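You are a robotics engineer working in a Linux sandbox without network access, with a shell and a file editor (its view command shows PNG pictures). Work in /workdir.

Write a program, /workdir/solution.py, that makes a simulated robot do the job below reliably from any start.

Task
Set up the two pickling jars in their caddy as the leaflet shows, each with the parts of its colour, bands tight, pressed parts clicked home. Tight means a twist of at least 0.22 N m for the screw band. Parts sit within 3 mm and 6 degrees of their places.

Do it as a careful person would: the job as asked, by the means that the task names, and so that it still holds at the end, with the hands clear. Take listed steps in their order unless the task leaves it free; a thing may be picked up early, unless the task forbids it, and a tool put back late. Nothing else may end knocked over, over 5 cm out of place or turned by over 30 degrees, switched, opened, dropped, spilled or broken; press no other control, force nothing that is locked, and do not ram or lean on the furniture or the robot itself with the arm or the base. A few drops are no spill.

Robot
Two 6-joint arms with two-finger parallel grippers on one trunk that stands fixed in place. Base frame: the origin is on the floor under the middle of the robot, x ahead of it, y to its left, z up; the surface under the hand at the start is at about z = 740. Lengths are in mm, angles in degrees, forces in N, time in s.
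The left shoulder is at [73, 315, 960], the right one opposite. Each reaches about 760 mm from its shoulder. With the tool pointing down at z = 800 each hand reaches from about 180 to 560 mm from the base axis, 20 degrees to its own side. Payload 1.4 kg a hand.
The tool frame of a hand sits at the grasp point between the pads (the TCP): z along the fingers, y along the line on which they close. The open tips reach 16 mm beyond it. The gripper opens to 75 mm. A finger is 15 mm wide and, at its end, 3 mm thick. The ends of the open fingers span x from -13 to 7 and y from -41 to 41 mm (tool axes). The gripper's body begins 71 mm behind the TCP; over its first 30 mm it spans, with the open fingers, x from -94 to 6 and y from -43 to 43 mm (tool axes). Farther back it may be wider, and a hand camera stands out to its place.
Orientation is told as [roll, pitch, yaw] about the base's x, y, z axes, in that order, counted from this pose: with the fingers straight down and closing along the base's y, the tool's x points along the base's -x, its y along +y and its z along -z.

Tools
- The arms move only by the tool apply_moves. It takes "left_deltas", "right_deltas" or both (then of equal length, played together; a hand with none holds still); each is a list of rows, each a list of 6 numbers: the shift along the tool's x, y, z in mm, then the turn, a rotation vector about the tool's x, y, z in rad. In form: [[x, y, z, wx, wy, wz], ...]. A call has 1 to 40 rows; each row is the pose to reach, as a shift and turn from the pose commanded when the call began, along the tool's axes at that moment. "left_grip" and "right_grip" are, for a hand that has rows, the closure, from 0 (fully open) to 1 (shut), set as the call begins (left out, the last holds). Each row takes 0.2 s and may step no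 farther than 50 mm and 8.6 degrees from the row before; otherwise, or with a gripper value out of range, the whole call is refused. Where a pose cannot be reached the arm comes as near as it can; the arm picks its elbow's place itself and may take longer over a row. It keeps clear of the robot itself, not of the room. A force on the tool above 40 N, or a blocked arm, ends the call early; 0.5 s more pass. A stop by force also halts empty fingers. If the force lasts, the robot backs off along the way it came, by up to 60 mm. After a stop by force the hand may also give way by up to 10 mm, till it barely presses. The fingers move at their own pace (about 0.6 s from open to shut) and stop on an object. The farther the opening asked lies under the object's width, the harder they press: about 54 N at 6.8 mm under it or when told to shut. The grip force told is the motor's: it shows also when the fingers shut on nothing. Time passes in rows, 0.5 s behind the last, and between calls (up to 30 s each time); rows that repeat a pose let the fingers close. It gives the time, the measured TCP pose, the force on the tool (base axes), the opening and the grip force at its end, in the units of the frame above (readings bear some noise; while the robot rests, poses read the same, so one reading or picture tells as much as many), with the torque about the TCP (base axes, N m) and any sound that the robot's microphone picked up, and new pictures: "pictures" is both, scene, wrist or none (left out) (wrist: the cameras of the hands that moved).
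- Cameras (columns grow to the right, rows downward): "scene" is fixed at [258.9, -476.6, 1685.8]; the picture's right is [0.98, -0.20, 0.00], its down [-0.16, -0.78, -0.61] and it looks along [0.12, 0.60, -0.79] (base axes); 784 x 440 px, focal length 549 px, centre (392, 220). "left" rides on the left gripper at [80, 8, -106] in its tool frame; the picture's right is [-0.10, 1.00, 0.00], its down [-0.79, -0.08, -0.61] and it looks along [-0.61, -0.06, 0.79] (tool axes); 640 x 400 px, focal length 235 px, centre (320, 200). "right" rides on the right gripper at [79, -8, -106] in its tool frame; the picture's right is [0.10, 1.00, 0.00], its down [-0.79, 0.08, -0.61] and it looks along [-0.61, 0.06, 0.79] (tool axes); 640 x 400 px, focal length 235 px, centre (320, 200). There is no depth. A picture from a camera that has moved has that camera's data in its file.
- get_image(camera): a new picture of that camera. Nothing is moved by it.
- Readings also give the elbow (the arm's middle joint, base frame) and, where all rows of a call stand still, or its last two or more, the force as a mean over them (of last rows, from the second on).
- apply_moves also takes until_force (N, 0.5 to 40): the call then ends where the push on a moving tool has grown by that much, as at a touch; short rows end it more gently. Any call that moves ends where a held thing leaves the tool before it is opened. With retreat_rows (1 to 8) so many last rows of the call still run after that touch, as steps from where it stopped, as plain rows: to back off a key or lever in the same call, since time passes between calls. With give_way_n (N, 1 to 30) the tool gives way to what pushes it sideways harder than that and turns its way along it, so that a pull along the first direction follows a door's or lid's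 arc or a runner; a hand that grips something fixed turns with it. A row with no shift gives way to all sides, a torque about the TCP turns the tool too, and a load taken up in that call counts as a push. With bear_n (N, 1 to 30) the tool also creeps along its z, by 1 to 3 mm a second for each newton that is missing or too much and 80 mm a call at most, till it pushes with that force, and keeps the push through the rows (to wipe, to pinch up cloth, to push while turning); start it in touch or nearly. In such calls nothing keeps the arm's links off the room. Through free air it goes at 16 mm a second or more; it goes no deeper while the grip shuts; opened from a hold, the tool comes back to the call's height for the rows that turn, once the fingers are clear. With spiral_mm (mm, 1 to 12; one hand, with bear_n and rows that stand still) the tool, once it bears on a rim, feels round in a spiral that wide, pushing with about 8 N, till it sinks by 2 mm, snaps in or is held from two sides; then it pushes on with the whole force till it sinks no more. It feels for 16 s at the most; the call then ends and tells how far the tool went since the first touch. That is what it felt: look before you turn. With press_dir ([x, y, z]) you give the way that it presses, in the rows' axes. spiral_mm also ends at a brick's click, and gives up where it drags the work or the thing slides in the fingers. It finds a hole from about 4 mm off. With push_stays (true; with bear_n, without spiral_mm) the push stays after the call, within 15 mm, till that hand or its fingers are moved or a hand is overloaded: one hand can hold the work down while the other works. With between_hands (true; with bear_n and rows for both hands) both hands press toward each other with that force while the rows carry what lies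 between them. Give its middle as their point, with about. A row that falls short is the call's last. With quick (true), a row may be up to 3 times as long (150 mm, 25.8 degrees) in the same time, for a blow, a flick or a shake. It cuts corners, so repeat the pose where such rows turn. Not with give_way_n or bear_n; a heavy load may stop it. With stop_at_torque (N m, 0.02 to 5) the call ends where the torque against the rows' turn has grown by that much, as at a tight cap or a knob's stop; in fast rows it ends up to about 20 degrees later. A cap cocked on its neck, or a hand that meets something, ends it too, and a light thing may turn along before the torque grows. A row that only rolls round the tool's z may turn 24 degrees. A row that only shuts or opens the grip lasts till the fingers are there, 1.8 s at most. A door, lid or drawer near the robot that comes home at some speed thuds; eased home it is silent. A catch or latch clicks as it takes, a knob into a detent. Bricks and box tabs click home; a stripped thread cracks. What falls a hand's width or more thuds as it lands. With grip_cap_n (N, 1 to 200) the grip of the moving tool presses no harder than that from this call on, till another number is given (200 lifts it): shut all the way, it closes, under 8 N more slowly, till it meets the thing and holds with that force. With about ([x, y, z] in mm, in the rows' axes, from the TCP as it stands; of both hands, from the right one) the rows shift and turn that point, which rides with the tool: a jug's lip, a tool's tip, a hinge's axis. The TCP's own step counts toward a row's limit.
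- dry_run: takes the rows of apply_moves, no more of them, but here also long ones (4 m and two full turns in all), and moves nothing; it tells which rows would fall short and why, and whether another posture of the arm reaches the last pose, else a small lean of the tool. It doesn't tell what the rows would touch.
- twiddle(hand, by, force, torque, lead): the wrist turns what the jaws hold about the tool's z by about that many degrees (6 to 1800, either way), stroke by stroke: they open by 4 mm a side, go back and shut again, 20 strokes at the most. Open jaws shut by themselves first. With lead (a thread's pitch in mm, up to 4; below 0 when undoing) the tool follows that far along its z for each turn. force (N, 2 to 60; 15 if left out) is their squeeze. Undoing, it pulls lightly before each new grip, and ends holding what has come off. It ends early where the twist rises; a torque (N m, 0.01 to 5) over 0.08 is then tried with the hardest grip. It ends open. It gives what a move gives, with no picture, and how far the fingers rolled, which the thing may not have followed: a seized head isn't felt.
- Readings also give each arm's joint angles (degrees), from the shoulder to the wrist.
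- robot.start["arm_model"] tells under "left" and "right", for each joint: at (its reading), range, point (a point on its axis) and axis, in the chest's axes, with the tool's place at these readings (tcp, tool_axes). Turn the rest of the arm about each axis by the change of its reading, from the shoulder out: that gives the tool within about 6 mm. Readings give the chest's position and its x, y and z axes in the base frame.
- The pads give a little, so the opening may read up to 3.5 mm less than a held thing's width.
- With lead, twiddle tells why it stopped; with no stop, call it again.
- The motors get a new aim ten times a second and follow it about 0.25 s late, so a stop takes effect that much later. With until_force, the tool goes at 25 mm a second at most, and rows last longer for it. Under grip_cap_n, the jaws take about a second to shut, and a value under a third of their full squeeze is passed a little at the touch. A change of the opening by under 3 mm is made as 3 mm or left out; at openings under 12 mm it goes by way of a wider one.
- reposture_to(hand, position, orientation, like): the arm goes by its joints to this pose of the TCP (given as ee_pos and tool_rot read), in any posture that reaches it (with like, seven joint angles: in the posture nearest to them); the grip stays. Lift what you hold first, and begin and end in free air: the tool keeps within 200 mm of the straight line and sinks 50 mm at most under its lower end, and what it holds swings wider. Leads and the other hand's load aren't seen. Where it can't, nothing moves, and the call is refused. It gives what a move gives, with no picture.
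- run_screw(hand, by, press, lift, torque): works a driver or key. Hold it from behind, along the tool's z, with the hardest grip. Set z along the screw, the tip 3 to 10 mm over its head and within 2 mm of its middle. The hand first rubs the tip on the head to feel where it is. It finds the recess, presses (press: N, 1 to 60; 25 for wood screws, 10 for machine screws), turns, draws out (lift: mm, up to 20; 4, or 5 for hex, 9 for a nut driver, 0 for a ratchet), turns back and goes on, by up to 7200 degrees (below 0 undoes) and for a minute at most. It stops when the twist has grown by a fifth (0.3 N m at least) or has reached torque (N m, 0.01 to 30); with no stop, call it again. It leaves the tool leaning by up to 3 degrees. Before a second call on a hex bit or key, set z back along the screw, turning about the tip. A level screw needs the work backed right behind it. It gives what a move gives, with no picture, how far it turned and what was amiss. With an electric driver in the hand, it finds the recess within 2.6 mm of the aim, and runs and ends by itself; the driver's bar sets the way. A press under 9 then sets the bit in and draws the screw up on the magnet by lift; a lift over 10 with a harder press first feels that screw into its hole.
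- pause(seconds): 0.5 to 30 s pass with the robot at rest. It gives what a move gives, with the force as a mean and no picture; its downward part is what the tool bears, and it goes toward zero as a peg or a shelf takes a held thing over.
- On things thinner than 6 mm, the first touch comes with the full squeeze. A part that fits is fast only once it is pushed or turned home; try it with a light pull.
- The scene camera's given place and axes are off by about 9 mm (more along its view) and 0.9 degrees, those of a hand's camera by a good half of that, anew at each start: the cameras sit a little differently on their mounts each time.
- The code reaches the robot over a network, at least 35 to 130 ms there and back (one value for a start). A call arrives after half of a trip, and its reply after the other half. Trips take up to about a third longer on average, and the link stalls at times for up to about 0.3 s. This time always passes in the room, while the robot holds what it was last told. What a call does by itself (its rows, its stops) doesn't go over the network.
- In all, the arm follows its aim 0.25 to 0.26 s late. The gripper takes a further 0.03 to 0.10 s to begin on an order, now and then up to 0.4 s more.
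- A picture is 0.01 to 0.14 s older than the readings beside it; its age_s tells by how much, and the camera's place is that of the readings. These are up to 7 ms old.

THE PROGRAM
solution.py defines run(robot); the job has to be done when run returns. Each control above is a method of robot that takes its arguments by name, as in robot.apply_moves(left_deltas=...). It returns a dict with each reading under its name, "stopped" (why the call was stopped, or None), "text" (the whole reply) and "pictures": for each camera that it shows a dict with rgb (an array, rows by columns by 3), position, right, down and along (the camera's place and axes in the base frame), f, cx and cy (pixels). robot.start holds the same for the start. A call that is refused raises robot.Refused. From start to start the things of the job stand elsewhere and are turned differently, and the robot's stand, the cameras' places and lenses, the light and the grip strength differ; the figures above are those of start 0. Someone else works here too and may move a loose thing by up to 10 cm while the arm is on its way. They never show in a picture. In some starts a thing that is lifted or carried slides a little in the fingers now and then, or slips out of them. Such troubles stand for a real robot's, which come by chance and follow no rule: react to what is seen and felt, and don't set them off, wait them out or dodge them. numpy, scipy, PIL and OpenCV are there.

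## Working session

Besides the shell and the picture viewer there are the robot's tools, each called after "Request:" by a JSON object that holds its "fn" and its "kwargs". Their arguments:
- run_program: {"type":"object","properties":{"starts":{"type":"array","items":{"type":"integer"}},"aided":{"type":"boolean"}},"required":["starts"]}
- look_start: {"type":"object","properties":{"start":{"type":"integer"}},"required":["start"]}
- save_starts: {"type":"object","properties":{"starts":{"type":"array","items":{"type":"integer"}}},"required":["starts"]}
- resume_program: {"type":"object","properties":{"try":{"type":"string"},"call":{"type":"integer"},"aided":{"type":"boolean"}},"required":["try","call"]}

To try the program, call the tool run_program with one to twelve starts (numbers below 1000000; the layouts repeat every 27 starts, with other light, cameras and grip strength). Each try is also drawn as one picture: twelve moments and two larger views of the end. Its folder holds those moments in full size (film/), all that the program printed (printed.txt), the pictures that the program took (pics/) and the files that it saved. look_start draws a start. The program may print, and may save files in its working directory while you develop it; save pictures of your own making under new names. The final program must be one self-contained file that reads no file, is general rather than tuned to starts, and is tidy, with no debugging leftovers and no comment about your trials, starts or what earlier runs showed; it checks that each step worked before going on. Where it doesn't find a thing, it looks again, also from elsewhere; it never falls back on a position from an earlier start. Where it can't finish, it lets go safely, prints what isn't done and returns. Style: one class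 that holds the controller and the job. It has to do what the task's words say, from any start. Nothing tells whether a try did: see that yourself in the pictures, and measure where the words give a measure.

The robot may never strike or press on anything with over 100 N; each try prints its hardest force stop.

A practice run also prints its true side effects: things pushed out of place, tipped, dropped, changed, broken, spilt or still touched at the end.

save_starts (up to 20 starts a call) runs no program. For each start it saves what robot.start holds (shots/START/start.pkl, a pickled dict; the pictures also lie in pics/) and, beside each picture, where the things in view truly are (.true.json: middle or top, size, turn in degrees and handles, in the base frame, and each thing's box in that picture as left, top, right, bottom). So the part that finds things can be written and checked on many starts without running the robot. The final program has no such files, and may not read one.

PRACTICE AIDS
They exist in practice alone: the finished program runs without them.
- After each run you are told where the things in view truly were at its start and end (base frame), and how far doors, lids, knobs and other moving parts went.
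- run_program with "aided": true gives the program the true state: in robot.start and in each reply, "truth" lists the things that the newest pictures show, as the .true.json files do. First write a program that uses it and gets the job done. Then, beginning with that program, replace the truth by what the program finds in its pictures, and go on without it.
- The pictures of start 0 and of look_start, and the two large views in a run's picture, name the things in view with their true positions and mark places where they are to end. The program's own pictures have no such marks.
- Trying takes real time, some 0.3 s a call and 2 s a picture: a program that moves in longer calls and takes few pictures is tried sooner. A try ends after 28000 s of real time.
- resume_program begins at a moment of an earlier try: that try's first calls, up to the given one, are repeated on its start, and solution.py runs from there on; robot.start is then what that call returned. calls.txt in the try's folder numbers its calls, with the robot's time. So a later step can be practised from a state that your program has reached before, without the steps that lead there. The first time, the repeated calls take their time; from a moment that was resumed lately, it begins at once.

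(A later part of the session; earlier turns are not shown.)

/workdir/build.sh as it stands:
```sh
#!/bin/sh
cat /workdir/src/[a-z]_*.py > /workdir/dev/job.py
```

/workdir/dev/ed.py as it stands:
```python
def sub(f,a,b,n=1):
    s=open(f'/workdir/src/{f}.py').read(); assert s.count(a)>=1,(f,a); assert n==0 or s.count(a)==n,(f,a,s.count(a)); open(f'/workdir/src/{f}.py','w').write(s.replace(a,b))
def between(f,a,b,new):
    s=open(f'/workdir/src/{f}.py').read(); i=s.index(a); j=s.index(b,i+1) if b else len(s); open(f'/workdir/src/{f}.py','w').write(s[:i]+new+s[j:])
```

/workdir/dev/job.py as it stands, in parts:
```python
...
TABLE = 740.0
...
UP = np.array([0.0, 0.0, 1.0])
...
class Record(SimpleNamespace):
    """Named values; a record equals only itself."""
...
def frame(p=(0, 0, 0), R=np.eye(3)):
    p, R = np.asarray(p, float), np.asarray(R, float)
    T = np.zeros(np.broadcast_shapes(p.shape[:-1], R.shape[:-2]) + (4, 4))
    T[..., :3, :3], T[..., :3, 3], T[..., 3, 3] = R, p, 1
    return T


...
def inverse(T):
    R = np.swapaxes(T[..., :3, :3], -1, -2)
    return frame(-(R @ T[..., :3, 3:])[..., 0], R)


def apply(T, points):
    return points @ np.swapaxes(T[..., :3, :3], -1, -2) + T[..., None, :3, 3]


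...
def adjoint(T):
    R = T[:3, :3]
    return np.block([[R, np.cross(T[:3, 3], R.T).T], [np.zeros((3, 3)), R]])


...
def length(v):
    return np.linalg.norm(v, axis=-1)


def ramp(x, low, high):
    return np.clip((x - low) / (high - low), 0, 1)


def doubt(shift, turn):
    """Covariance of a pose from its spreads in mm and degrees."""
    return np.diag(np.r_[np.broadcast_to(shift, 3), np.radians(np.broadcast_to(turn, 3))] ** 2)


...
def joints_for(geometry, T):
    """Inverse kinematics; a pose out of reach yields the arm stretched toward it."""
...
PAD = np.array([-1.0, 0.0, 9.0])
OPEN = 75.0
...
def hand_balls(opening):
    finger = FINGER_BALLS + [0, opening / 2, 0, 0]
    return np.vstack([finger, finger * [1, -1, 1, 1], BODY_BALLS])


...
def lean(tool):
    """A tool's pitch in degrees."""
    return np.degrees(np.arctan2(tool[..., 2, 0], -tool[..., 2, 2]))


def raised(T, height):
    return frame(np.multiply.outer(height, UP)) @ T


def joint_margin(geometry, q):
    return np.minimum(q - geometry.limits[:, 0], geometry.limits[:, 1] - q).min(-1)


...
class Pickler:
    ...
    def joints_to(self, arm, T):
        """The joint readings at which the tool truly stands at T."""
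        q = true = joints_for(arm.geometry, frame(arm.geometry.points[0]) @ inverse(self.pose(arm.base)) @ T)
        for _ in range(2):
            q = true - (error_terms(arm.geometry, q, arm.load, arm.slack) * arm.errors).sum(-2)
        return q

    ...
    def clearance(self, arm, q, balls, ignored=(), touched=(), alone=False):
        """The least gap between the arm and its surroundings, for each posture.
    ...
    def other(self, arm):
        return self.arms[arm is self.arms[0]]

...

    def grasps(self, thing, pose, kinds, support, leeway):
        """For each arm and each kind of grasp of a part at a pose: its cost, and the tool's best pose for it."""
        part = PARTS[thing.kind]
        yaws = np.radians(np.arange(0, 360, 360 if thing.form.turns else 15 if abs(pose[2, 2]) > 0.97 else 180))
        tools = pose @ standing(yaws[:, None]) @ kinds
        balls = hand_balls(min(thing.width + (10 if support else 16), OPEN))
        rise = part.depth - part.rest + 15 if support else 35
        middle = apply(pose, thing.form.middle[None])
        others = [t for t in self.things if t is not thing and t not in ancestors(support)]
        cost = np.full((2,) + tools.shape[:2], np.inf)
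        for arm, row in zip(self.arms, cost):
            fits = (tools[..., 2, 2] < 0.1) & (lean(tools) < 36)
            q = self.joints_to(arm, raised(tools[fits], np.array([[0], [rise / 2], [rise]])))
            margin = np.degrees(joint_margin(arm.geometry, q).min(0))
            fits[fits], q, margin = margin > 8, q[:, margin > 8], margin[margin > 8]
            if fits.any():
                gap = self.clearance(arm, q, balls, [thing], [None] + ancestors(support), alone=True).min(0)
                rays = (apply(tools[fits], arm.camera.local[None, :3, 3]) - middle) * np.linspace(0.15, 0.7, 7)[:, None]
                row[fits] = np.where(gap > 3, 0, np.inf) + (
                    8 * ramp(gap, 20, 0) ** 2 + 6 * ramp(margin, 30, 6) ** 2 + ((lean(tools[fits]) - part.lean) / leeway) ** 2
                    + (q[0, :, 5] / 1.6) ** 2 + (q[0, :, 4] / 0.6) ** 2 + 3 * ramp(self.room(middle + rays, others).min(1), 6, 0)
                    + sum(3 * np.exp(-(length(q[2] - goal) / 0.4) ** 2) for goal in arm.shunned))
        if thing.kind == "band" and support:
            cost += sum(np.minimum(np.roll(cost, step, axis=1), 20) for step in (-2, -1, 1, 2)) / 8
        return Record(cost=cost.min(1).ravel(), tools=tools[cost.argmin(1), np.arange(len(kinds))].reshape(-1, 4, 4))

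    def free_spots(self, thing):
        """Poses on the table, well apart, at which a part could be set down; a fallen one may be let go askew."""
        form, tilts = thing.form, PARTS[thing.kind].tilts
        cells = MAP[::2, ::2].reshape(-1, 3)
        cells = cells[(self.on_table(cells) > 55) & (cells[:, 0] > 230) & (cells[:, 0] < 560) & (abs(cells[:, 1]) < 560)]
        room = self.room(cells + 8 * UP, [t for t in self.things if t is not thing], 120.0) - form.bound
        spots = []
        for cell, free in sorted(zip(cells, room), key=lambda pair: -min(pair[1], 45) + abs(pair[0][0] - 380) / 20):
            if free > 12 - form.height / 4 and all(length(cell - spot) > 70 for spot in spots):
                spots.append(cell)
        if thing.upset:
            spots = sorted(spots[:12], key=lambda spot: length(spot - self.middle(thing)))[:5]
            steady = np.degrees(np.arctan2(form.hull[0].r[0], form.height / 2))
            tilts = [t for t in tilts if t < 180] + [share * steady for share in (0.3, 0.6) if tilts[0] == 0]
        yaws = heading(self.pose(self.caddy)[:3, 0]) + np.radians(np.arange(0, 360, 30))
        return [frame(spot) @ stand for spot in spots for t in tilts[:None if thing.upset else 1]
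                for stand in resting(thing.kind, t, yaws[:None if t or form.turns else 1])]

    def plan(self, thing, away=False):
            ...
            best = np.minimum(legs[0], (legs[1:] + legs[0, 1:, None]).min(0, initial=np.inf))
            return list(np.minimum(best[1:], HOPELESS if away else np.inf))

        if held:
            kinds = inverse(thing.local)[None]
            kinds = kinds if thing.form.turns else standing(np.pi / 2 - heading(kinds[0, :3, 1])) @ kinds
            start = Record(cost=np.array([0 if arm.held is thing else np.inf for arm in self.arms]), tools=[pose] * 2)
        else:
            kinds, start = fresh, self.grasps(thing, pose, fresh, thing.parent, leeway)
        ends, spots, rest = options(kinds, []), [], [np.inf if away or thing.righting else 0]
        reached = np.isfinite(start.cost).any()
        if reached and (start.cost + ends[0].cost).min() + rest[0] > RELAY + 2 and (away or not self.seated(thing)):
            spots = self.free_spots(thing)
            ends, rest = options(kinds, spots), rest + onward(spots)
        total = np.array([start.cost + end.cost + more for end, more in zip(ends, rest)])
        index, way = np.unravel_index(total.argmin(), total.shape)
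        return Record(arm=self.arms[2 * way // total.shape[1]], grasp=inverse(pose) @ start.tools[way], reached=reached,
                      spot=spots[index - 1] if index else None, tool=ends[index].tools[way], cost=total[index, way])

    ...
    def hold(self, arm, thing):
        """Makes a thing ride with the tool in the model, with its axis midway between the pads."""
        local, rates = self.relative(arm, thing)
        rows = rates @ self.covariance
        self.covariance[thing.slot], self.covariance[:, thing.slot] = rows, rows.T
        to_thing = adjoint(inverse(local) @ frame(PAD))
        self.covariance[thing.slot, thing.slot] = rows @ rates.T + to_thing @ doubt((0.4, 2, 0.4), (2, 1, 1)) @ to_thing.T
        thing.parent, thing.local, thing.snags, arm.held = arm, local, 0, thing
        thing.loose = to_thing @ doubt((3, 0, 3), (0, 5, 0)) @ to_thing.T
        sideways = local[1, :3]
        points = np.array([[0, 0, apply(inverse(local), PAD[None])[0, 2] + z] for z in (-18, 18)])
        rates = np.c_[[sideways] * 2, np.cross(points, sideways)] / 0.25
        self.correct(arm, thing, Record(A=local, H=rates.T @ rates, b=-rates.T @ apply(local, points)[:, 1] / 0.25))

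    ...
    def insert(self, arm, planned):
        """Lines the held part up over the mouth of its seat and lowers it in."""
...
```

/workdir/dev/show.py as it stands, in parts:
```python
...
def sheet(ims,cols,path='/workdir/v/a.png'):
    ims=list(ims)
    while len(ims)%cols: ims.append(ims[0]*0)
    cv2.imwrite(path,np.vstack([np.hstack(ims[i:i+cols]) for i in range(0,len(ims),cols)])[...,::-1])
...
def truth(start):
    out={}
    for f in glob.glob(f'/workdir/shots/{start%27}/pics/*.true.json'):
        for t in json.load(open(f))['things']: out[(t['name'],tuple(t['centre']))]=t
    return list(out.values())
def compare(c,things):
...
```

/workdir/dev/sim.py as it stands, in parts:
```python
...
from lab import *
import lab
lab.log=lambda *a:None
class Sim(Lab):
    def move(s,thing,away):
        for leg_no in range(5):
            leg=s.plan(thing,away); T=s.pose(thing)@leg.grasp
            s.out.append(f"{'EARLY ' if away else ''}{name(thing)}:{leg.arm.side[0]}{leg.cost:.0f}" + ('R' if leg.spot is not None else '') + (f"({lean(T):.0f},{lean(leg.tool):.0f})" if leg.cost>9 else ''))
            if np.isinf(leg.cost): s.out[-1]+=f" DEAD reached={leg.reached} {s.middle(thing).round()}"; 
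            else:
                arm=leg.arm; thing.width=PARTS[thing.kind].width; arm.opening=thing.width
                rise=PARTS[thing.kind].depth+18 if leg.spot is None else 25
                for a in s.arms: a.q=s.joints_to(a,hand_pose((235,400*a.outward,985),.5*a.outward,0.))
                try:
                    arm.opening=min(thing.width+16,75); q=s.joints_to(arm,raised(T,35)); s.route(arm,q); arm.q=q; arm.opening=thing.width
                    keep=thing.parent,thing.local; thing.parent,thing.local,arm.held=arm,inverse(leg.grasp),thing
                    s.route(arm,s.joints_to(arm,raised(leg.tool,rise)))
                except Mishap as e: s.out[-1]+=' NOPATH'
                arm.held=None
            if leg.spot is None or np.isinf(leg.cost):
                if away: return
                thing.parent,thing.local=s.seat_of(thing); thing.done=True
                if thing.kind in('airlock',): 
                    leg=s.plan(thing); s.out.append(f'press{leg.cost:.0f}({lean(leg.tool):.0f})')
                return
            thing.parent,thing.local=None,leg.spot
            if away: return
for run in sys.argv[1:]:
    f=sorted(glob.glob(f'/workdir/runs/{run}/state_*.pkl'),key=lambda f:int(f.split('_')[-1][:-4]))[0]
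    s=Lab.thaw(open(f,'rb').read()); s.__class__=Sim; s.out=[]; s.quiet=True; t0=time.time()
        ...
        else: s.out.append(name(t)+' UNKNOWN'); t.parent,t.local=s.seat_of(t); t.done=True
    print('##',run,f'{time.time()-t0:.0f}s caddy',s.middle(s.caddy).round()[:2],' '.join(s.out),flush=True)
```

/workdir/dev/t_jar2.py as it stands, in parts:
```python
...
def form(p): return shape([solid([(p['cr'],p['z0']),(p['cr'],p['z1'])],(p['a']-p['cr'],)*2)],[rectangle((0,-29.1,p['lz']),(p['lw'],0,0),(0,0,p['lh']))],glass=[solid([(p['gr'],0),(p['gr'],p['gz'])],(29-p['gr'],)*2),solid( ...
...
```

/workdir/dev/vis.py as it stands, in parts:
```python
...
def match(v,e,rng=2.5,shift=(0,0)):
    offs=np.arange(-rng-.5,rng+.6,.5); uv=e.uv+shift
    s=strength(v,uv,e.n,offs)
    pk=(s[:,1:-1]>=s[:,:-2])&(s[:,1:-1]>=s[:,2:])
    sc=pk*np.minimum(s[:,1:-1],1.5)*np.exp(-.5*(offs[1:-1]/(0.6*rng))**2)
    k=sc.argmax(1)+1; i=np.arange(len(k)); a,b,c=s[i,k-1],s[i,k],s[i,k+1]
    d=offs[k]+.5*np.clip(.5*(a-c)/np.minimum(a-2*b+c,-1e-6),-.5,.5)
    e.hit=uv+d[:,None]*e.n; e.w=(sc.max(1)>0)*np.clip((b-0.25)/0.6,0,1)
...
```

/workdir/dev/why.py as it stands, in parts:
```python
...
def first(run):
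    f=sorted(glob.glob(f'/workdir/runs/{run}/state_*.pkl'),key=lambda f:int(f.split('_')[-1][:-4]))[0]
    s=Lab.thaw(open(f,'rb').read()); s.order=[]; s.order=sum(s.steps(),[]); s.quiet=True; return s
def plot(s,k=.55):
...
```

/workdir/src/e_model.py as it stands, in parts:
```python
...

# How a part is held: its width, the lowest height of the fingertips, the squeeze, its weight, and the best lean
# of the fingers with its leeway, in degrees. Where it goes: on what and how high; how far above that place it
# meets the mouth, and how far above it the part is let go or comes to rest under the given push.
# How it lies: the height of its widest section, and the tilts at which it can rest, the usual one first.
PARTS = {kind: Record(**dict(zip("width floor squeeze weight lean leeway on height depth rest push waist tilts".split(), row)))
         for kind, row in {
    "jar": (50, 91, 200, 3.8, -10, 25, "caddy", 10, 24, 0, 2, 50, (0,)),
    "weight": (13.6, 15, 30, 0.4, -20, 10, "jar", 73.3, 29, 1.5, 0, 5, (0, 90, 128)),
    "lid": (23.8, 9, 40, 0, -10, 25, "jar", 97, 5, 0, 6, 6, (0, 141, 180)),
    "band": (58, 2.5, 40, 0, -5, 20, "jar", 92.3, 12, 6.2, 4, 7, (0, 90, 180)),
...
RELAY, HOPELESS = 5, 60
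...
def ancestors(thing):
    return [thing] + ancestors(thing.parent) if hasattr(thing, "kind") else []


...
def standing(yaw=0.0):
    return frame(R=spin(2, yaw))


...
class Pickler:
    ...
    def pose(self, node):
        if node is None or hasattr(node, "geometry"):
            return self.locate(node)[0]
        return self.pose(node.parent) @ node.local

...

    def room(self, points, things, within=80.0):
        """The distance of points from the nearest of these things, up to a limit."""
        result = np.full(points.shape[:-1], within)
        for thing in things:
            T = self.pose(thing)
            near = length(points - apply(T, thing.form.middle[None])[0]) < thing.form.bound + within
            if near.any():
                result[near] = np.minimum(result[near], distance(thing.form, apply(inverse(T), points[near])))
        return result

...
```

Request:
{"fn": "run_program", "kwargs": {"starts": [17,18,20,21,22,23,24,26]}}

```text
start 17: the program ran to its end; ended at 63 s after 28 calls; force stops 0; side effects: none; picture: runs/027_start17/film.png
truly, at the start (base frame, mm): jar caddy middle [453.0, -54.0, 757.0], turned -90.0 degrees; cabbage jar middle [375.0, 332.0, 791.0], turned -9.0 degrees; pickle weight middle [346.0, -4.0, 754.0], turned 41.0 degrees; purple jar lid middle [588.0, 109.0, 749.0], turned -5.0 degrees; float bell middle [526.0, 137.0, 755.0], turned -2.0 degrees; carrot jar middle [518.0, -266.0, 791.0], turned -3.0 degrees; pickle weight middle [416.0, -321.0, 754.0], turned 33.0 degrees; orange jar lid middle [279.0, -396.0, 749.0], turned 140.0 degrees; float bell middle [640.0, -348.0, 755.0], turned 93.0 degrees; wooden tamper middle [338.0, -135.0, 803.0], turned -104.0 degrees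; screw band middle [390.0, 191.0, 747.0], turned 56.0 degrees; purple grommet middle [322.0, 76.0, 748.0], turned -17.0 degrees; purple airlock middle [586.0, 13.0, 756.0], turned 21.0 degrees; purple dust cap middle [657.0, 210.0, 747.0], turned -130.0 degrees; screw band middle [494.0, -547.0, 747.0], turned -135.0 degrees; orange grommet middle [346.0, -425.0, 748.0], turned 127.0 degrees
truly, at the end (base frame, mm): jar caddy middle [453.0, -54.0, 757.0], turned -90.0 degrees; cabbage jar middle [375.0, 332.0, 791.0], turned -9.0 degrees; pickle weight middle [346.0, -4.0, 754.0], turned 41.0 degrees; purple jar lid middle [588.0, 109.0, 749.0], turned -5.0 degrees; float bell middle [526.0, 137.0, 755.0], turned -2.0 degrees; carrot jar middle [518.0, -266.0, 791.0], turned -3.0 degrees; pickle weight middle [416.0, -321.0, 754.0], turned 33.0 degrees; orange jar lid middle [279.0, -396.0, 749.0], turned 140.0 degrees; float bell middle [640.0, -348.0, 755.0], turned 93.0 degrees; wooden tamper middle [338.0, -135.0, 803.0], turned -104.0 degrees; screw band middle [390.0, 191.0, 747.0], turned 56.0 degrees; purple grommet middle [322.0, 76.0, 748.0], turned -17.0 degrees; purple airlock middle [586.0, 13.0, 756.0], turned 21.0 degrees; purple dust cap middle [657.0, 210.0, 747.0], turned -130.0 degrees; screw band middle [494.0, -547.0, 747.0], turned -135.0 degrees; orange grommet middle [346.0, -425.0, 748.0], turned 127.0 degrees

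start 18: the program ran to its end; ended at 58 s after 28 calls; force stops 0; side effects: none; picture: runs/027_start18/film.png
truly, at the start (base frame, mm): jar caddy middle [472.0, -146.0, 757.0], turned -94.0 degrees; cabbage jar middle [629.0, -42.0, 791.0], turned -89.0 degrees; pickle weight middle [318.0, 178.0, 754.0], turned -90.0 degrees; purple jar lid middle [343.0, 1.0, 749.0], turned -135.0 degrees; float bell middle [681.0, 152.0, 755.0], turned -35.0 degrees; carrot jar middle [398.0, -480.0, 791.0], turned -45.0 degrees; pickle weight middle [608.0, -151.0, 754.0], turned 106.0 degrees; orange jar lid middle [333.0, -79.0, 749.0], turned -13.0 degrees; float bell middle [304.0, -441.0, 755.0], turned 151.0 degrees; wooden tamper middle [351.0, -225.0, 803.0], turned -103.0 degrees; screw band middle [479.0, 101.0, 747.0], turned 93.0 degrees; purple grommet middle [566.0, 18.0, 748.0], turned -32.0 degrees; purple airlock middle [400.0, 223.0, 756.0], turned 2.0 degrees; purple dust cap middle [315.0, 91.0, 747.0], turned -48.0 degrees; screw band middle [409.0, -346.0, 747.0], turned 74.0 degrees; orange grommet middle [473.0, -350.0, 748.0], turned 78.0 degrees
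truly, at the end (base frame, mm): jar caddy middle [472.0, -146.0, 757.0], turned -94.0 degrees; cabbage jar middle [629.0, -42.0, 791.0], turned -89.0 degrees; pickle weight middle [318.0, 178.0, 754.0], turned -90.0 degrees; purple jar lid middle [343.0, 1.0, 749.0], turned -135.0 degrees; float bell middle [681.0, 152.0, 755.0], turned -35.0 degrees; carrot jar middle [398.0, -480.0, 791.0], turned -45.0 degrees; pickle weight middle [608.0, -151.0, 754.0], turned 106.0 degrees; orange jar lid middle [333.0, -79.0, 749.0], turned -13.0 degrees; float bell middle [304.0, -441.0, 755.0], turned 151.0 degrees; wooden tamper middle [351.0, -225.0, 803.0], turned -103.0 degrees; screw band middle [479.0, 101.0, 747.0], turned 93.0 degrees; purple grommet middle [566.0, 18.0, 748.0], turned -32.0 degrees; purple airlock middle [400.0, 223.0, 756.0], turned 2.0 degrees; purple dust cap middle [315.0, 91.0, 747.0], turned -48.0 degrees; screw band middle [409.0, -346.0, 747.0], turned 74.0 degrees; orange grommet middle [473.0, -350.0, 748.0], turned 78.0 degrees

start 20: the program ran to its end; ended at 64 s after 28 calls; force stops 0; side effects: none; picture: runs/027_start20/film.png
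truly, at the start (base frame, mm): jar caddy middle [463.0, -40.0, 757.0], turned 89.0 degrees; cabbage jar middle [586.0, 92.0, 791.0], turned -51.0 degrees; pickle weight middle [333.0, 80.0, 754.0], turned 164.0 degrees; purple jar lid middle [478.0, 280.0, 749.0], turned 75.0 degrees; float bell middle [506.0, 402.0, 755.0], turned -169.0 degrees; carrot jar middle [583.0, -212.0, 791.0], turned -155.0 degrees; pickle weight middle [573.0, -15.0, 754.0], turned -47.0 degrees; orange jar lid middle [369.0, -314.0, 749.0], turned -64.0 degrees; float bell middle [330.0, -211.0, 755.0], turned -62.0 degrees; wooden tamper middle [352.0, -107.0, 803.0], turned -75.0 degrees; screw band middle [326.0, 371.0, 747.0], turned 79.0 degrees; purple grommet middle [281.0, -44.0, 748.0], turned -35.0 degrees; purple airlock middle [440.0, 389.0, 756.0], turned 171.0 degrees; purple dust cap middle [385.0, 161.0, 747.0], turned -102.0 degrees; screw band middle [479.0, -317.0, 747.0], turned 74.0 degrees; orange grommet middle [480.0, -385.0, 748.0], turned -63.0 degrees
truly, at the end (base frame, mm): jar caddy middle [463.0, -40.0, 757.0], turned 89.0 degrees; cabbage jar middle [586.0, 92.0, 791.0], turned -51.0 degrees; pickle weight middle [333.0, 80.0, 754.0], turned 164.0 degrees; purple jar lid middle [478.0, 280.0, 749.0], turned 75.0 degrees; float bell middle [506.0, 402.0, 755.0], turned -169.0 degrees; carrot jar middle [583.0, -212.0, 791.0], turned -155.0 degrees; pickle weight middle [573.0, -15.0, 754.0], turned -47.0 degrees; orange jar lid middle [369.0, -314.0, 749.0], turned -64.0 degrees; float bell middle [330.0, -211.0, 755.0], turned -62.0 degrees; wooden tamper middle [352.0, -107.0, 803.0], turned -75.0 degrees; screw band middle [326.0, 371.0, 747.0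], turned 79.0 degrees; purple grommet middle [281.0, -44.0, 748.0], turned -35.0 degrees; purple airlock middle [440.0, 389.0, 756.0], turned 171.0 degrees; purple dust cap middle [385.0, 161.0, 747.0], turned -102.0 degrees; screw band middle [479.0, -317.0, 747.0], turned 74.0 degrees; orange grommet middle [480.0, -385.0, 748.0], turned -63.0 degrees

start 21: the program ran to its end; ended at 79 s after 40 calls; force stops 0; side effects: none; picture: runs/027_start21/film.png
truly, at the start (base frame, mm): jar caddy middle [444.0, -70.0, 757.0], turned 96.0 degrees; cabbage jar middle [480.0, 123.0, 791.0], turned -103.0 degrees; pickle weight middle [316.0, -237.0, 754.0], turned -59.0 degrees; purple jar lid middle [337.0, 157.0, 749.0], turned -149.0 degrees; float bell middle [251.0, 101.0, 755.0], turned 49.0 degrees; carrot jar middle [488.0, -319.0, 791.0], turned 34.0 degrees; pickle weight middle [317.0, 6.0, 754.0], turned -73.0 degrees; orange jar lid middle [395.0, -299.0, 749.0], turned -127.0 degrees; float bell middle [412.0, -413.0, 755.0], turned 138.0 degrees; wooden tamper middle [318.0, -116.0, 803.0], turned -81.0 degrees; screw band middle [248.0, -22.0, 747.0], turned 179.0 degrees; purple grommet middle [297.0, 256.0, 748.0], turned -11.0 degrees; purple airlock middle [648.0, 289.0, 756.0], turned -142.0 degrees; purple dust cap middle [589.0, 64.0, 747.0], turned 5.0 degrees; screw band middle [531.0, -516.0, 747.0], turned 56.0 degrees; orange grommet middle [640.0, -298.0, 748.0], turned -66.0 degrees
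truly, at the end (base frame, mm): jar caddy middle [444.0, -70.0, 757.0], turned 96.0 degrees; cabbage jar middle [480.0, 123.0, 791.0], turned -103.0 degrees; pickle weight middle [316.0, -237.0, 754.0], turned -59.0 degrees; float bell middle [251.0, 101.0, 755.0], turned 49.0 degrees; carrot jar middle [488.0, -319.0, 791.0], turned 34.0 degrees; pickle weight middle [317.0, 6.0, 754.0], turned -73.0 degrees; orange jar lid middle [395.0, -299.0, 749.0], turned -127.0 degrees; float bell middle [412.0, -413.0, 755.0], turned 138.0 degrees; wooden tamper middle [318.0, -116.0, 803.0], turned -81.0 degrees; screw band middle [248.0, -22.0, 747.0], turned 179.0 degrees; purple grommet middle [297.0, 256.0, 748.0], turned -11.0 degrees; purple airlock middle [648.0, 289.0, 756.0], turned -142.0 degrees; purple dust cap middle [589.0, 64.0, 747.0], turned 5.0 degrees; screw band middle [531.0, -516.0, 747.0], turned 56.0 degrees; orange grommet middle [640.0, -298.0, 748.0], turned -66.0 degrees; orange airlock middle [566.0, -230.0, 756.0], turned 134.0 degrees

start 22: the program ran to its end; ended at 61 s after 28 calls; force stops 0; side effects: none; picture: runs/027_start22/film.png
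truly, at the start (base frame, mm): jar caddy middle [505.0, -100.0, 757.0], turned -90.0 degrees; cabbage jar middle [552.0, 93.0, 791.0], turned 65.0 degrees; pickle weight middle [415.0, 306.0, 754.0], turned 124.0 degrees; purple jar lid middle [479.0, 212.0, 749.0], turned -104.0 degrees; float bell middle [639.0, 157.0, 755.0], turned 144.0 degrees; carrot jar middle [363.0, -524.0, 791.0], turned 26.0 degrees; pickle weight middle [311.0, 28.0, 754.0], turned -167.0 degrees; orange jar lid middle [367.0, -63.0, 749.0], turned -110.0 degrees; float bell middle [472.0, -344.0, 755.0], turned 149.0 degrees; wooden tamper middle [373.0, -234.0, 803.0], turned -109.0 degrees; screw band middle [370.0, 150.0, 747.0], turned -13.0 degrees; purple grommet middle [288.0, -123.0, 748.0], turned 178.0 degrees; purple airlock middle [503.0, 384.0, 756.0], turned -162.0 degrees; purple dust cap middle [578.0, 280.0, 747.0], turned 134.0 degrees; screw band middle [619.0, -117.0, 747.0], turned 154.0 degrees; orange grommet middle [528.0, -467.0, 748.0], turned 160.0 degrees
truly, at the end (base frame, mm): jar caddy middle [505.0, -100.0, 757.0], turned -90.0 degrees; cabbage jar middle [552.0, 93.0, 791.0], turned 65.0 degrees; pickle weight middle [415.0, 306.0, 754.0], turned 124.0 degrees; purple jar lid middle [479.0, 212.0, 749.0], turned -104.0 degrees; float bell middle [639.0, 157.0, 755.0], turned 144.0 degrees; carrot jar middle [363.0, -524.0, 791.0], turned 26.0 degrees; pickle weight middle [311.0, 28.0, 754.0], turned -167.0 degrees; orange jar lid middle [367.0, -63.0, 749.0], turned -110.0 degrees; float bell middle [472.0, -344.0, 755.0], turned 149.0 degrees; wooden tamper middle [373.0, -234.0, 803.0], turned -109.0 degrees; screw band middle [370.0, 150.0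, 747.0], turned -13.0 degrees; purple grommet middle [288.0, -123.0, 748.0], turned 178.0 degrees; purple airlock middle [503.0, 384.0, 756.0], turned -162.0 degrees; purple dust cap middle [578.0, 280.0, 747.0], turned 134.0 degrees; screw band middle [619.0, -117.0, 747.0], turned 154.0 degrees; orange grommet middle [528.0, -467.0, 748.0], turned 160.0 degrees

start 23: the program ran to its end; ended at 64 s after 28 calls; force stops 0; side effects: none; picture: runs/027_start23/film.png
truly, at the start (base frame, mm): jar caddy middle [545.0, -111.0, 757.0], turned -85.0 degrees; cabbage jar middle [690.0, 156.0, 791.0], turned 10.0 degrees; pickle weight middle [494.0, 283.0, 754.0], turned -173.0 degrees; purple jar lid middle [398.0, 179.0, 749.0], turned -99.0 degrees; float bell middle [353.0, 29.0, 755.0], turned -2.0 degrees; carrot jar middle [378.0, -561.0, 791.0], turned -104.0 degrees; pickle weight middle [501.0, -347.0, 754.0], turned -107.0 degrees; orange jar lid middle [365.0, -339.0, 749.0], turned 62.0 degrees; float bell middle [370.0, -220.0, 755.0], turned -3.0 degrees; wooden tamper middle [313.0, -182.0, 803.0], turned -105.0 degrees; screw band middle [417.0, 54.0, 747.0], turned 75.0 degrees; purple grommet middle [322.0, 196.0, 748.0], turned 4.0 degrees; purple airlock middle [406.0, -116.0, 756.0], turned 176.0 degrees; purple dust cap middle [638.0, 242.0, 747.0], turned 145.0 degrees; screw band middle [311.0, -85.0, 747.0], turned -48.0 degrees; orange grommet middle [646.0, -293.0, 748.0], turned -75.0 degrees
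truly, at the end (base frame, mm): jar caddy middle [545.0, -111.0, 757.0], turned -85.0 degrees; cabbage jar middle [690.0, 156.0, 791.0], turned 10.0 degrees; pickle weight middle [494.0, 283.0, 754.0], turned -173.0 degrees; purple jar lid middle [398.0, 179.0, 749.0], turned -99.0 degrees; float bell middle [353.0, 29.0, 755.0], turned -2.0 degrees; carrot jar middle [378.0, -561.0, 791.0], turned -104.0 degrees; pickle weight middle [501.0, -347.0, 754.0], turned -107.0 degrees; orange jar lid middle [365.0, -339.0, 749.0], turned 62.0 degrees; float bell middle [370.0, -220.0, 755.0], turned -3.0 degrees; wooden tamper middle [313.0, -182.0, 803.0], turned -105.0 degrees; screw band middle [417.0, 54.0, 747.0], turned 75.0 degrees; purple grommet middle [322.0, 196.0, 748.0], turned 4.0 degrees; purple airlock middle [406.0, -116.0, 756.0], turned 176.0 degrees; purple dust cap middle [638.0, 242.0, 747.0], turned 145.0 degrees; screw band middle [311.0, -85.0, 747.0], turned -48.0 degrees; orange grommet middle [646.0, -293.0, 748.0], turned -75.0 degrees

start 24: the program ran to its end; ended at 56 s after 28 calls; force stops 0; side effects: none; picture: runs/027_start24/film.png
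truly, at the start (base frame, mm): jar caddy middle [519.0, -241.0, 757.0], turned -98.0 degrees; cabbage jar middle [691.0, 93.0, 791.0], turned 23.0 degrees; pickle weight middle [529.0, 229.0, 754.0], turned -171.0 degrees; purple jar lid middle [439.0, -8.0, 749.0], turned 133.0 degrees; float bell middle [639.0, -96.0, 755.0], turned -98.0 degrees; carrot jar middle [394.0, -144.0, 791.0], turned -82.0 degrees; pickle weight middle [364.0, -343.0, 754.0], turned 79.0 degrees; orange jar lid middle [686.0, -518.0, 749.0], turned 85.0 degrees; float bell middle [643.0, -337.0, 755.0], turned 127.0 degrees; wooden tamper middle [332.0, -252.0, 803.0], turned -71.0 degrees; screw band middle [567.0, 3.0, 747.0], turned -106.0 degrees; purple grommet middle [326.0, -130.0, 748.0], turned 13.0 degrees; purple airlock middle [453.0, 279.0, 756.0], turned -18.0 degrees; purple dust cap middle [463.0, 111.0, 747.0], turned -41.0 degrees; screw band middle [308.0, -515.0, 747.0], turned -115.0 degrees; orange grommet middle [467.0, -510.0, 748.0], turned 34.0 degrees
truly, at the end (base frame, mm): jar caddy middle [519.0, -241.0, 757.0], turned -98.0 degrees; cabbage jar middle [691.0, 93.0, 791.0], turned 23.0 degrees; pickle weight middle [529.0, 229.0, 754.0], turned -171.0 degrees; purple jar lid middle [439.0, -8.0, 749.0], turned 133.0 degrees; float bell middle [639.0, -96.0, 755.0], turned -98.0 degrees; carrot jar middle [394.0, -144.0, 791.0], turned -82.0 degrees; pickle weight middle [364.0, -343.0, 754.0], turned 79.0 degrees; orange jar lid middle [686.0, -518.0, 749.0], turned 85.0 degrees; float bell middle [643.0, -337.0, 755.0], turned 127.0 degrees; wooden tamper middle [332.0, -252.0, 803.0], turned -71.0 degrees; screw band middle [567.0, 3.0, 747.0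], turned -106.0 degrees; purple grommet middle [326.0, -130.0, 748.0], turned 13.0 degrees; purple airlock middle [453.0, 279.0, 756.0], turned -18.0 degrees; purple dust cap middle [463.0, 111.0, 747.0], turned -41.0 degrees; screw band middle [308.0, -515.0, 747.0], turned -115.0 degrees; orange grommet middle [467.0, -510.0, 748.0], turned 34.0 degrees

start 26: the program ran to its end; ended at 59 s after 28 calls; force stops 0; side effects: none; picture: runs/027_start26/film.png
truly, at the start (base frame, mm): jar caddy middle [556.0, -194.0, 757.0], turned -91.0 degrees; cabbage jar middle [421.0, -151.0, 791.0], turned -100.0 degrees; pickle weight middle [392.0, -451.0, 754.0], turned -136.0 degrees; purple jar lid middle [389.0, 22.0, 749.0], turned -31.0 degrees; float bell middle [710.0, -96.0, 755.0], turned -54.0 degrees; carrot jar middle [356.0, -560.0, 791.0], turned 173.0 degrees; pickle weight middle [384.0, -69.0, 754.0], turned -69.0 degrees; orange jar lid middle [650.0, -674.0, 749.0], turned -144.0 degrees; float bell middle [712.0, -203.0, 755.0], turned 99.0 degrees; wooden tamper middle [450.0, -305.0, 803.0], turned -81.0 degrees; screw band middle [591.0, -6.0, 747.0], turned -92.0 degrees; purple grommet middle [580.0, 253.0, 748.0], turned 143.0 degrees; purple airlock middle [475.0, 123.0, 756.0], turned -145.0 degrees; purple dust cap middle [481.0, 228.0, 747.0], turned -58.0 degrees; screw band middle [503.0, -469.0, 747.0], turned -152.0 degrees; orange grommet middle [549.0, -367.0, 748.0], turned -121.0 degrees
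truly, at the end (base frame, mm): jar caddy middle [556.0, -194.0, 757.0], turned -91.0 degrees; cabbage jar middle [421.0, -151.0, 791.0], turned -100.0 degrees; pickle weight middle [392.0, -451.0, 754.0], turned -136.0 degrees; purple jar lid middle [389.0, 22.0, 749.0], turned -31.0 degrees; float bell middle [710.0, -96.0, 755.0], turned -54.0 degrees; carrot jar middle [356.0, -560.0, 791.0], turned 173.0 degrees; pickle weight middle [384.0, -69.0, 754.0], turned -69.0 degrees; orange jar lid middle [650.0, -674.0, 749.0], turned -144.0 degrees; float bell middle [712.0, -203.0, 755.0], turned 99.0 degrees; wooden tamper middle [450.0, -305.0, 803.0], turned -81.0 degrees; screw band middle [591.0, -6.0, 747.0], turned -92.0 degrees; purple grommet middle [580.0, 253.0, 748.0], turned 143.0 degrees; purple airlock middle [475.0, 123.0, 756.0], turned -145.0 degrees; purple dust cap middle [481.0, 228.0, 747.0], turned -58.0 degrees; screw band middle [503.0, -469.0, 747.0], turned -152.0 degrees; orange grommet middle [549.0, -367.0, 748.0], turned -121.0 degrees
```

```bash
cd /workdir; cat > /tmp/e5.py <<'E'
import sys; sys.path.insert(0,'/workdir/dev')
from ed import *
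between('g_plan',"    def grasps(","    def free_spots",'''    def grasps(self, thing, pose, kinds, support, leeway, awkward=False):
        """For each arm and each kind of grasp of a part at a pose: its cost, and the tool's best pose for it.

        Awkward grasps are searched more finely, and may have one finger lower than the other.
        """
        part, on_end = PARTS[thing.kind], abs(pose[2, 2]) > 0.97
        yaws = np.radians(np.arange(0, 360, 360 if thing.form.turns else 180 if not on_end else 5 if awkward else 15))
        most = awkward * (part.roll if on_end else 30)
        yaws, rolls = np.array(list(product(yaws, np.radians(np.arange(-most, most + 1, 10 if on_end else 5))))).T[:, :, None]
        tools = raised(rolled(pose @ standing(yaws) @ kinds, rolls), 7 * abs(rolls) * (not on_end))
        balls = hand_balls(min(thing.width + (10 if support else 16), OPEN))
        rise = part.depth - part.rest + 15 if support else 35
        middle = apply(pose, thing.form.middle[None])
        others = [t for t in self.things if t is not thing and t not in ancestors(support)]
        possible = (tools[..., 2, 2] < 0.1) & ((apply(tools, balls[:, :3])[..., 2] - balls[:, 3]).min(-1) > TABLE - 0.5)
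        cost = np.full((2,) + possible.shape, np.inf)
        for arm, row in zip(self.arms, cost):
            fits = possible & (joint_margin(arm.geometry, joints_for(arm.geometry, tools)) > -0.05)
            q = self.joints_to(arm, raised(tools[fits], np.array([[0], [rise / 2], [rise]])))
            margin = np.degrees(joint_margin(arm.geometry, q).min(0))
            fits[fits], q, margin = margin > 8, q[:, margin > 8], margin[margin > 8]
            if fits.any():
                gap = self.clearance(arm, q, balls, [thing], [None] + ancestors(support), alone=True).min(0)
                rays = (apply(tools[fits], arm.camera.local[None, :3, 3]) - middle) * np.linspace(0.15, 0.7, 7)[:, None]
                row[fits] = np.where(gap > 3, 0, np.inf) + (
                    8 * ramp(gap, 20, 0) ** 2 + 6 * ramp(margin, 30, 6) ** 2 + ((lean(tools[fits]) - part.lean) / leeway) ** 2
                    + (q[0, :, 5] / 1.6) ** 2 + (q[0, :, 4] / 0.6) ** 2 + 3 * ramp(self.room(middle + rays, others).min(1), 6, 0)
                    + sum(3 * np.exp(-(length(q[2] - goal) / 0.4) ** 2) for goal in arm.shunned))
        cost += (rolls / 0.2) ** 2
        if thing.kind == "band" and support:
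            cost += sum(np.minimum(np.roll(cost, step, axis=1), 20) for step in (-2, -1, 1, 2)) / 8
        return Record(cost=cost.min(1).ravel(), tools=tools[cost.argmin(1), np.arange(len(kinds))].reshape(-1, 4, 4))

''')
sub('g_plan','''            kinds, start = fresh, self.grasps(thing, pose, fresh, thing.parent, leeway)
''','''            kinds, start = fresh, self.grasps(thing, pose, fresh, thing.parent, leeway)
            if start.cost.min() > RELAY and thing.parent is None:
                start = self.grasps(thing, pose, fresh, None, leeway, awkward=True)
''')
sub('d_hand','''def raised(T''','''def rolled(tools, angles):
    """Tools turned about their pads so that one finger sinks and the other rises."""
    pads = apply(tools, PAD[None])[..., 0, :]
    turns = np.cross(tools[..., :3, 1], UP) * angles[..., None]
    return frame(pads, Rotation.from_rotvec(turns.reshape(-1, 3)).as_matrix().reshape(turns.shape + (3,))) @ frame(-pads) @ tools


def raised(T''')
sub('e_model','"width floor squeeze weight lean leeway on height depth rest push waist tilts".split()','"width floor squeeze weight lean leeway roll on height depth rest push waist tilts".split()')
import re
s=open('/workdir/src/e_model.py').read()
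for k,r in dict(jar=0,weight=10,lid=0,band=0,grommet=20,airlock=0,bell=0,cap=0,tamper=0).items():
    s,n=re.subn(r'(\n    "%s": \([^"\n]*, )"'%k,lambda m:m.group(1)+f'{r}, "',s); assert n==1
s=s.replace('''# How a part is held: its width, the lowest height of the fingertips, the squeeze, its weight, and the best lean
# of the fingers with its leeway, in degrees. Where''','''# How a part is held: its width, the lowest height of the fingertips, the squeeze, its weight, the best lean of the
# fingers with its leeway, and the most roll, in degrees. Where''')
open('/workdir/src/e_model.py','w').write(s)
sub('h_work','''        to_thing = adjoint(inverse(local) @ frame(PAD))
        self.covariance[thing.slot, thing.slot] = rows @ rates.T + to_thing @ doubt((0.4, 2, 0.4), (2, 1, 1)) @ to_thing.T
''','''        to_thing, skew = adjoint(inverse(local) @ frame(PAD)), abs(np.degrees(local[1, 2]))
        self.covariance[thing.slot, thing.slot] = rows @ rates.T + to_thing @ doubt((0.4, 2, 0.4), (2 + skew, 1, 1)) @ to_thing.T
''')
sub('h_work',"doubt((3, 0, 3), (0, 5, 0))","doubt((3, 0, 3), (skew / 2, 5, 0))")
E
python3 /tmp/e5.py; ./build.sh
sed -i "s|f=sorted(glob.glob(f'/workdir/runs/{run}/state_\*.pkl'),key=lambda f:int(f.split('_')\[-1\]\[:-4\]))\[0\]|&|" dev/sim.py
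python3 - <<'E'
s=open('/workdir/dev/sim.py').read()
s=s.replace("' '.join(s.out),flush","' '.join(o for o in s.out if 'EARLY' in o or 'DEAD' in o or 'NOPATH' in o or 'UNK' in o or '(' in o and not re.match('press[0-5][(]',o)),'relays',sum('R' in o.split(':')[-1] for o in s.out),flush").replace("import lab\n","import lab,re\n")
s=s.replace('''f"({lean(T):.0f},{lean(leg.tool):.0f})" if leg.cost>9''','''f"({lean(T):.0f}r{np.degrees(np.arcsin(T[2,1])):.0f},{lean(leg.tool):.0f})" if leg.cost>11''')
open('/workdir/dev/sim.py','w').write(s)
E
A="025_start0 025_start2 025_start4 025_start6 026_start8 026_start10 026_start12 026_start14 026_start16 027_start18 027_start20 027_start22 027_start24 027_start26"; B="025_start1 025_start3 025_start5 025_start7 026_start9 026_start11 024_start13 026_start15 027_start17 024_start19 027_start21 027_start23 024_start25"; echo $A > dev/A.txt; echo $B > dev/B.txt
for r in 026_start8 026_start10 026_start15 027_start21; do cut -c1-250 runs/$r/log.txt | head -12; done
(python3 dev/sim.py $A > /tmp/s1.txt 2>&1 &  python3 dev/sim.py $B > /tmp/s2.txt 2>&1; wait); cat /tmp/s1.txt /tmp/s2.txt
```

```text
  inspect [300. 860. 740.]
   look 29:
  inspect [600. 860. 740.]
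   look 30:
  inspect [300. 640. 740.]
   look 31:
  inspect [600. 640. 740.]
   look 32:
  inspect [300. 420. 740.]
   look 33:
  inspect [600. 420. 740.]
   look 34:
  inspect [300. 640. 740.]
   look 29:
  inspect [600. 640. 740.]
   look 30:
  inspect [300. 420. 740.]
   look 31:
  inspect [600. 420. 740.]
   look 32:
  inspect [300. 200. 740.]
   look 33:
  inspect [600. 200. 740.]
   look 34:
  inspect [300. 420. 740.]
   look 29:
  inspect [600. 420. 740.]
   look 30:
  inspect [300. 200. 740.]
   look 31:
  inspect [600. 200. 740.]
   look 32:
  inspect [300. -20. 740.]
   look 33:
  inspect [600. -20. 740.]
   look 34:
  inspect [300. 420. 740.]
   look 29: p.jar!(20,1.00,0.33)
  inspect [600. 420. 740.]
   look 30: p.jar!(20,1.00,0.25)
  inspect [300. 200. 740.]
   look 31: p.jar!(20,1.00,0.32)
  inspect [600. 200. 740.]
   look 32: p.jar!(20,1.00,0.34)
  inspect [300. -20. 740.]
   look 33: p.jar!(20,1.00,0.30)
  inspect [600. -20. 740.]
   look 34: p.jar!(20,1.00,0.32)
Still running in the background as job /tmp/bash_jobs.1000/56ac7e64ebb5 (pid 2515).
```

```bash
cd /workdir; sleep 420; cat /tmp/s1.txt /tmp/s2.txt; for r in 026_start8 026_start10 026_start15 027_start21; do grep 'survey missing' runs/$r/log.txt | cut -c1-100; done
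```

```text
## 025_start0 69s caddy [467. 171.] p.airlock:l12R(-10r0,-10) relays 2
## 025_start2 43s caddy [466. 209.]  relays 1
## 025_start4 22s caddy [456.  11.]  relays 1
## 025_start6 54s caddy [ 552. -207.] o.band:l17R(-35r-0,-35) relays 4
## 026_start8 46s caddy [497. 255.] p.band:l20(-45r-0,-45) o.grommet:r13(-50r-0,-50) p.airlock:l11R(10r0,10) p.cap UNKNOWN relays 2
## 026_start10 31s caddy [364. 170.] p.jar UNKNOWN p.weight UNKNOWN relays 1
## 026_start12 64s caddy [ 426. -124.] o.airlock:r13R(15r0,15) relays 2
## 026_start14 29s caddy [498. 203.] o.jar:r12R(-45r-0,-45) o.band:r13R(-25r-0,-25) relays 2
## 026_start16 25s caddy [ 473. -245.]  relays 2
## 027_start18 35s caddy [ 470. -149.]  relays 2
## 027_start20 26s caddy [454. -42.]  relays 0
## 027_start22 57s caddy [ 512. -103.] o.band:r12(-30r0,-30) relays 2
## 027_start24 46s caddy [ 538. -251.] p.jar:l14R(-60r0,-60) relays 3
## 027_start26 50s caddy [ 565. -200.] EARLY o.bell:linf(-60r-0,30) DEAD reached=False [ 722. -210.  755.] EARLY p.bell:linf(-60r-0,30) DEAD reached=False [ 722. -102.  755.] EARLY o.airlock:r11R EARLY o.lid:linf(-60r-0,-60) DEAD reached=False [ 655. -684.  749.] o.lid:linf(-60r-0,-60) DEAD reached=False [ 655. -684.  749.] p.band:r11(-30r-0,-30) p.bell:linf(-60r-0,-60) DEAD reached=False [ 722. -102.  755.] o.bell:linf(-60r-0,-60) DEAD reached=False [ 722. -210.  755.] relays 4
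## 025_start1 57s caddy [498. -58.] p.airlock:l12(-40r-0,50) relays 2
## 025_start3 78s caddy [ 556. -191.] EARLY p.cap:linf(-60r0,30) DEAD reached=False [734. 192. 747.] p.band:l11R(-15r0,-15) p.grommet:r14(-35r-20,-35) p.cap:linf(-60r0,-60) DEAD reached=False [734. 192. 747.] relays 6
## 025_start5 28s caddy [452. -70.] p.band:l12(-30r-0,-30) relays 0
## 025_start7 53s caddy [ 431. -173.]  relays 2
## 026_start9 27s caddy [ 456. -147.] p.airlock:r12(-35r15,55) relays 0
## 026_start11 22s caddy [504. -96.]  relays 1
## 024_start13 27s caddy [516. -91.] o.band:r25(-45r-0,-45) relays 1
## 026_start15 45s caddy [ 557. -146.] EARLY p.band:linf(-60r-0,-60) DEAD reached=False [739. 113. 747.] p.band:linf(-60r-0,-60) DEAD reached=False [739. 113. 747.] o.band UNKNOWN relays 3
## 027_start17 46s caddy [446. -55.] o.airlock:r11R(-5r0,-5) relays 1
## 024_start19 41s caddy [379. -33.]  relays 1
## 027_start21 61s caddy [438. -72.] o.band UNKNOWN relays 3
## 027_start23 42s caddy [ 541. -110.] EARLY o.lid:linf(-60r0,-60) DEAD reached=False [ 360. -341.  749.] o.lid:linf(-60r0,-60) DEAD reached=False [ 360. -341.  749.] relays 1
## 024_start25 64s caddy [607. -47.] EARLY p.cap:linf(-60r0,30) DEAD reached=False [745. 248. 747.] EARLY o.band:linf(-60r0,-60) DEAD reached=False [ 783. -390.  748.] p.jar:l16R(-40r0,-40) p.band:l16(-40r-0,-40) o.band:linf(-60r0,-60) DEAD reached=False [ 783. -390.  748.] press6(-45) p.cap:linf(-60r0,-60) DEAD reached=False [745. 248. 747.] relays 3
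survey missing ['p.cap'] table [ 920. -260.  430.  980.] p.jar[400. 557.] o.jar[626. 221.] p.weight[
survey missing ['p.jar', 'o.weight'] table [ 830. -170.  520.  880.] p.jar[0. 0.] o.jar[ 335. -316.]
survey missing ['o.band'] table [ 520. -270.  830.  990.] p.jar[400. 278.] o.jar[ 507. -547.] p.weig
survey missing ['o.band'] table [ 570. -210.  780.  930.] p.jar[475. 122.] o.jar[ 482. -324.] p.weig
```

```bash
cd /workdir; sed -i 's/within=80.0/within=90.0/' src/e_model.py; ./build.sh; cat > /tmp/p.py <<'E'
import sys; sys.path.insert(0,'/workdir/dev')
from why import *
ims=[]
for r in open('/workdir/dev/A.txt').read().split()+open('/workdir/dev/B.txt').read().split():
    s=first(r); n=int(r.split('start')[1]); print(r,s.table_edges[:,2].round(),s.leaflet[:2,3].round(),end=' '); compare(s,truth(n))
    if n in (23,26,10,8): ims.append(plot(s)); cv2.putText(ims[-1],r,(10,20),0,.6,(0,0,0))
sheet(ims,2)
E
python3 /tmp/p.py | cut -c1-170 | sed -E 's/\[[-0-9., ]+\]( |$)(jar|cab|car|pur|ora)/ \2/g'
```

```text
025_start0 [-211.  468.  926.  878.] [641. 115.]   shift 4.0 rot 0.37 rms 1.89 max 4.0 cabbage jar; jar.cad 0 cab.jar 88 car.jar -90[0.0, 2.0, -4.0, 
025_start2 [ 870. -220.  480.  940.] [685. 174.]   shift 2.7 rot -0.17 rms 2.55 max 4.0 purple jar lid; jar.cad 0 cab.jar 179 car.jar 92[0.0, -4.0, -
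025_start4 [ 677. -218.  679.  937.] [680.  -1.]   shift 4.7 rot -0.52 rms 2.85 max 5.3 purple airlock; jar.cad 1 cab.jar -88 car.jar 180[0.0, -4.0
025_start6 [-260.  880.  980.  470.] [ 715. -233.]   shift 1.3 rot -0.13 rms 1.82 max 3.0 orange jar lid; jar.cad -0 cab.jar -88 car.jar -1[0.0, -4
026_start8 [ 920. -260.  430.  980.] [711. 210.] MISSING purple dust cap [362.0, 646.0, 747.0]
  shift 2.2 rot 0.11 rms 1.88 max 3.9 cabbage jar; jar.cad 0 cab.jar 91 car.jar 90 pur.air 1
026_start10 [ 830. -170.  520.  880.] [615. 141.] MISSING cabbage jar [229.0, 442.0, 791.0]
WRONG pickle weight [191.0, 309.0, 754.0] [320.9  -93.83 753.79]
  shift 5.5 rot -0.19 rms 1.95 max 4.3 carrot jar; jar.cad -0 car.jar -180 pur.air 0
026_start12 [ 526. -167.  828.  892.] [ 590. -235.]   shift 4.9 rot -1.12 rms 1.93 max 4.0 float bell; jar.cad -0 cab.jar 88 car.jar -90[0.0, 0.0, -
026_start14 [-251.  427.  974.  933.] [661. 331.]   shift 4.0 rot 0.82 rms 2.86 max 5.0 carrot jar; jar.cad -0 cab.jar -89 car.jar 177[0.0, 0.0, 4.0
026_start16 [-230.  820.  940.  520.] [ 649. -204.]   shift 9.2 rot -0.03 rms 1.83 max 3.8 carrot jar; jar.cad 0 cab.jar 91 car.jar 91[0.0, -3.9, -4
027_start18 [-260.  830.  980.  520.] [ 707. -172.]   shift 3.7 rot -0.02 rms 2.29 max 4.1 carrot jar; jar.cad 0 cab.jar 89 car.jar 88[0.0, -4.0, -4
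027_start20 [ 620. -250.  730.  970.] [702. -59.]   shift 9.3 rot -0.17 rms 3.39 max 5.3 orange grommet; jar.cad -0 cab.jar 88 car.jar 180[0.0, 0.0, 
027_start22 [-270.  770.  990.  570.] [693. -14.]   shift 7.1 rot 0.32 rms 2.18 max 5.0 carrot jar; jar.cad 0 cab.jar -1 car.jar -2[0.0, -2.0, -4.0
027_start24 [ 470. -280.  880. 1010.] [ 732. -217.]   shift 21.8 rot 0.42 rms 3.82 max 7.1 cabbage jar; jar.cad -0 cab.jar -2 car.jar 92[-4.0, 0.0, 
027_start26 [-320.  880. 1050.  470.] [ 775. -259.]   shift 10.5 rot 0.61 rms 2.87 max 5.3 purple grommet; jar.cad -0 cab.jar -180 car.jar -89[0.0, 
025_start1 [-270.  730. 1000.  630.] [ 701. -110.]   shift 9.3 rot 0.78 rms 3.21 max 5.8 purple jar lid; jar.cad -0 cab.jar 92 car.jar -175[0.0, 0.0
025_start3 [ 483. -301.  877. 1032.] [ 767. -218.]   shift 9.2 rot -1.15 rms 3.05 max 4.6 purple airlock; jar.cad 0 cab.jar -90 car.jar 89[0.0, 0.0,
025_start5 [ 627. -224.  723.  938.] [647. -65.]   shift 10.0 rot -0.70 rms 1.64 max 2.6 float bell; jar.cad 0 cab.jar -1 car.jar 92[0.0, -4.0, 0.0,
025_start7 [ 470. -210.  870.  930.] [ 652. -265.]   shift 4.5 rot -0.45 rms 1.56 max 2.8 cabbage jar; jar.cad 0 cab.jar 92 car.jar -179[0.0, 0.0, 4
026_start9 [ 530. -220.  840.  950.] [ 668. -171.]   shift 8.2 rot -0.25 rms 5.96 max 10.3 screw band; jar.cad 0 cab.jar -92 car.jar -174[0.0, -4.0
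026_start11 [ 573. -264.  779.  987.] [692.   6.]   shift 5.2 rot -0.70 rms 1.82 max 3.3 cabbage jar; jar.cad -0 cab.jar -90 car.jar -90[0.0, 4.0, 
024_start13 [ 630. -260.  720.  990.] [730. -40.]   shift 3.5 rot 0.19 rms 2.99 max 4.9 purple jar lid; jar.cad 0 cab.jar -180 car.jar 1[0.0, -2.0, 
026_start15 [ 520. -270.  830.  990.] [ 676. -204.] WRONG screw band [431.0, -459.0, 747.0] [738.84 113.32 747.47]
  shift 5.6 rot -0.10 rms 2.56 max 4.4 carrot jar; jar.cad 0 cab.jar -179 car.jar -0 pur.air 2
027_start17 [-210.  780.  930.  570.] [648. -46.]   shift 7.9 rot 0.09 rms 2.52 max 4.2 screw band; jar.cad -0 cab.jar 90 car.jar 3[1.8, 0.0, -4.0, -
024_start19 [-214.  777.  928.  577.] [ 673. -115.]   shift 6.2 rot 0.85 rms 1.63 max 2.8 purple grommet; jar.cad -0 cab.jar -90 car.jar -89[0.0, -
027_start21 [ 570. -210.  780.  930.] [660. -68.] WRONG screw band [248.0, -22.0, 747.0] [ 525.49 -521.94  747.42]
  shift 6.6 rot 0.05 rms 1.97 max 3.3 screw band; jar.cad 0 cab.jar 90 car.jar -1 pur.air 1
027_start23 [-260.  830.  980.  530.] [ 696. -143.]   shift 4.8 rot -0.22 rms 3.59 max 7.1 carrot jar; jar.cad 1 cab.jar -2 car.jar -180[0.0, -4.0, 
024_start25 [-320.  720. 1050.  630.] [750. -18.]   shift 19.1 rot -0.40 rms 2.86 max 4.6 screw band; jar.cad 1 cab.jar 177 car.jar -179[-2.0, 0.0, 
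```

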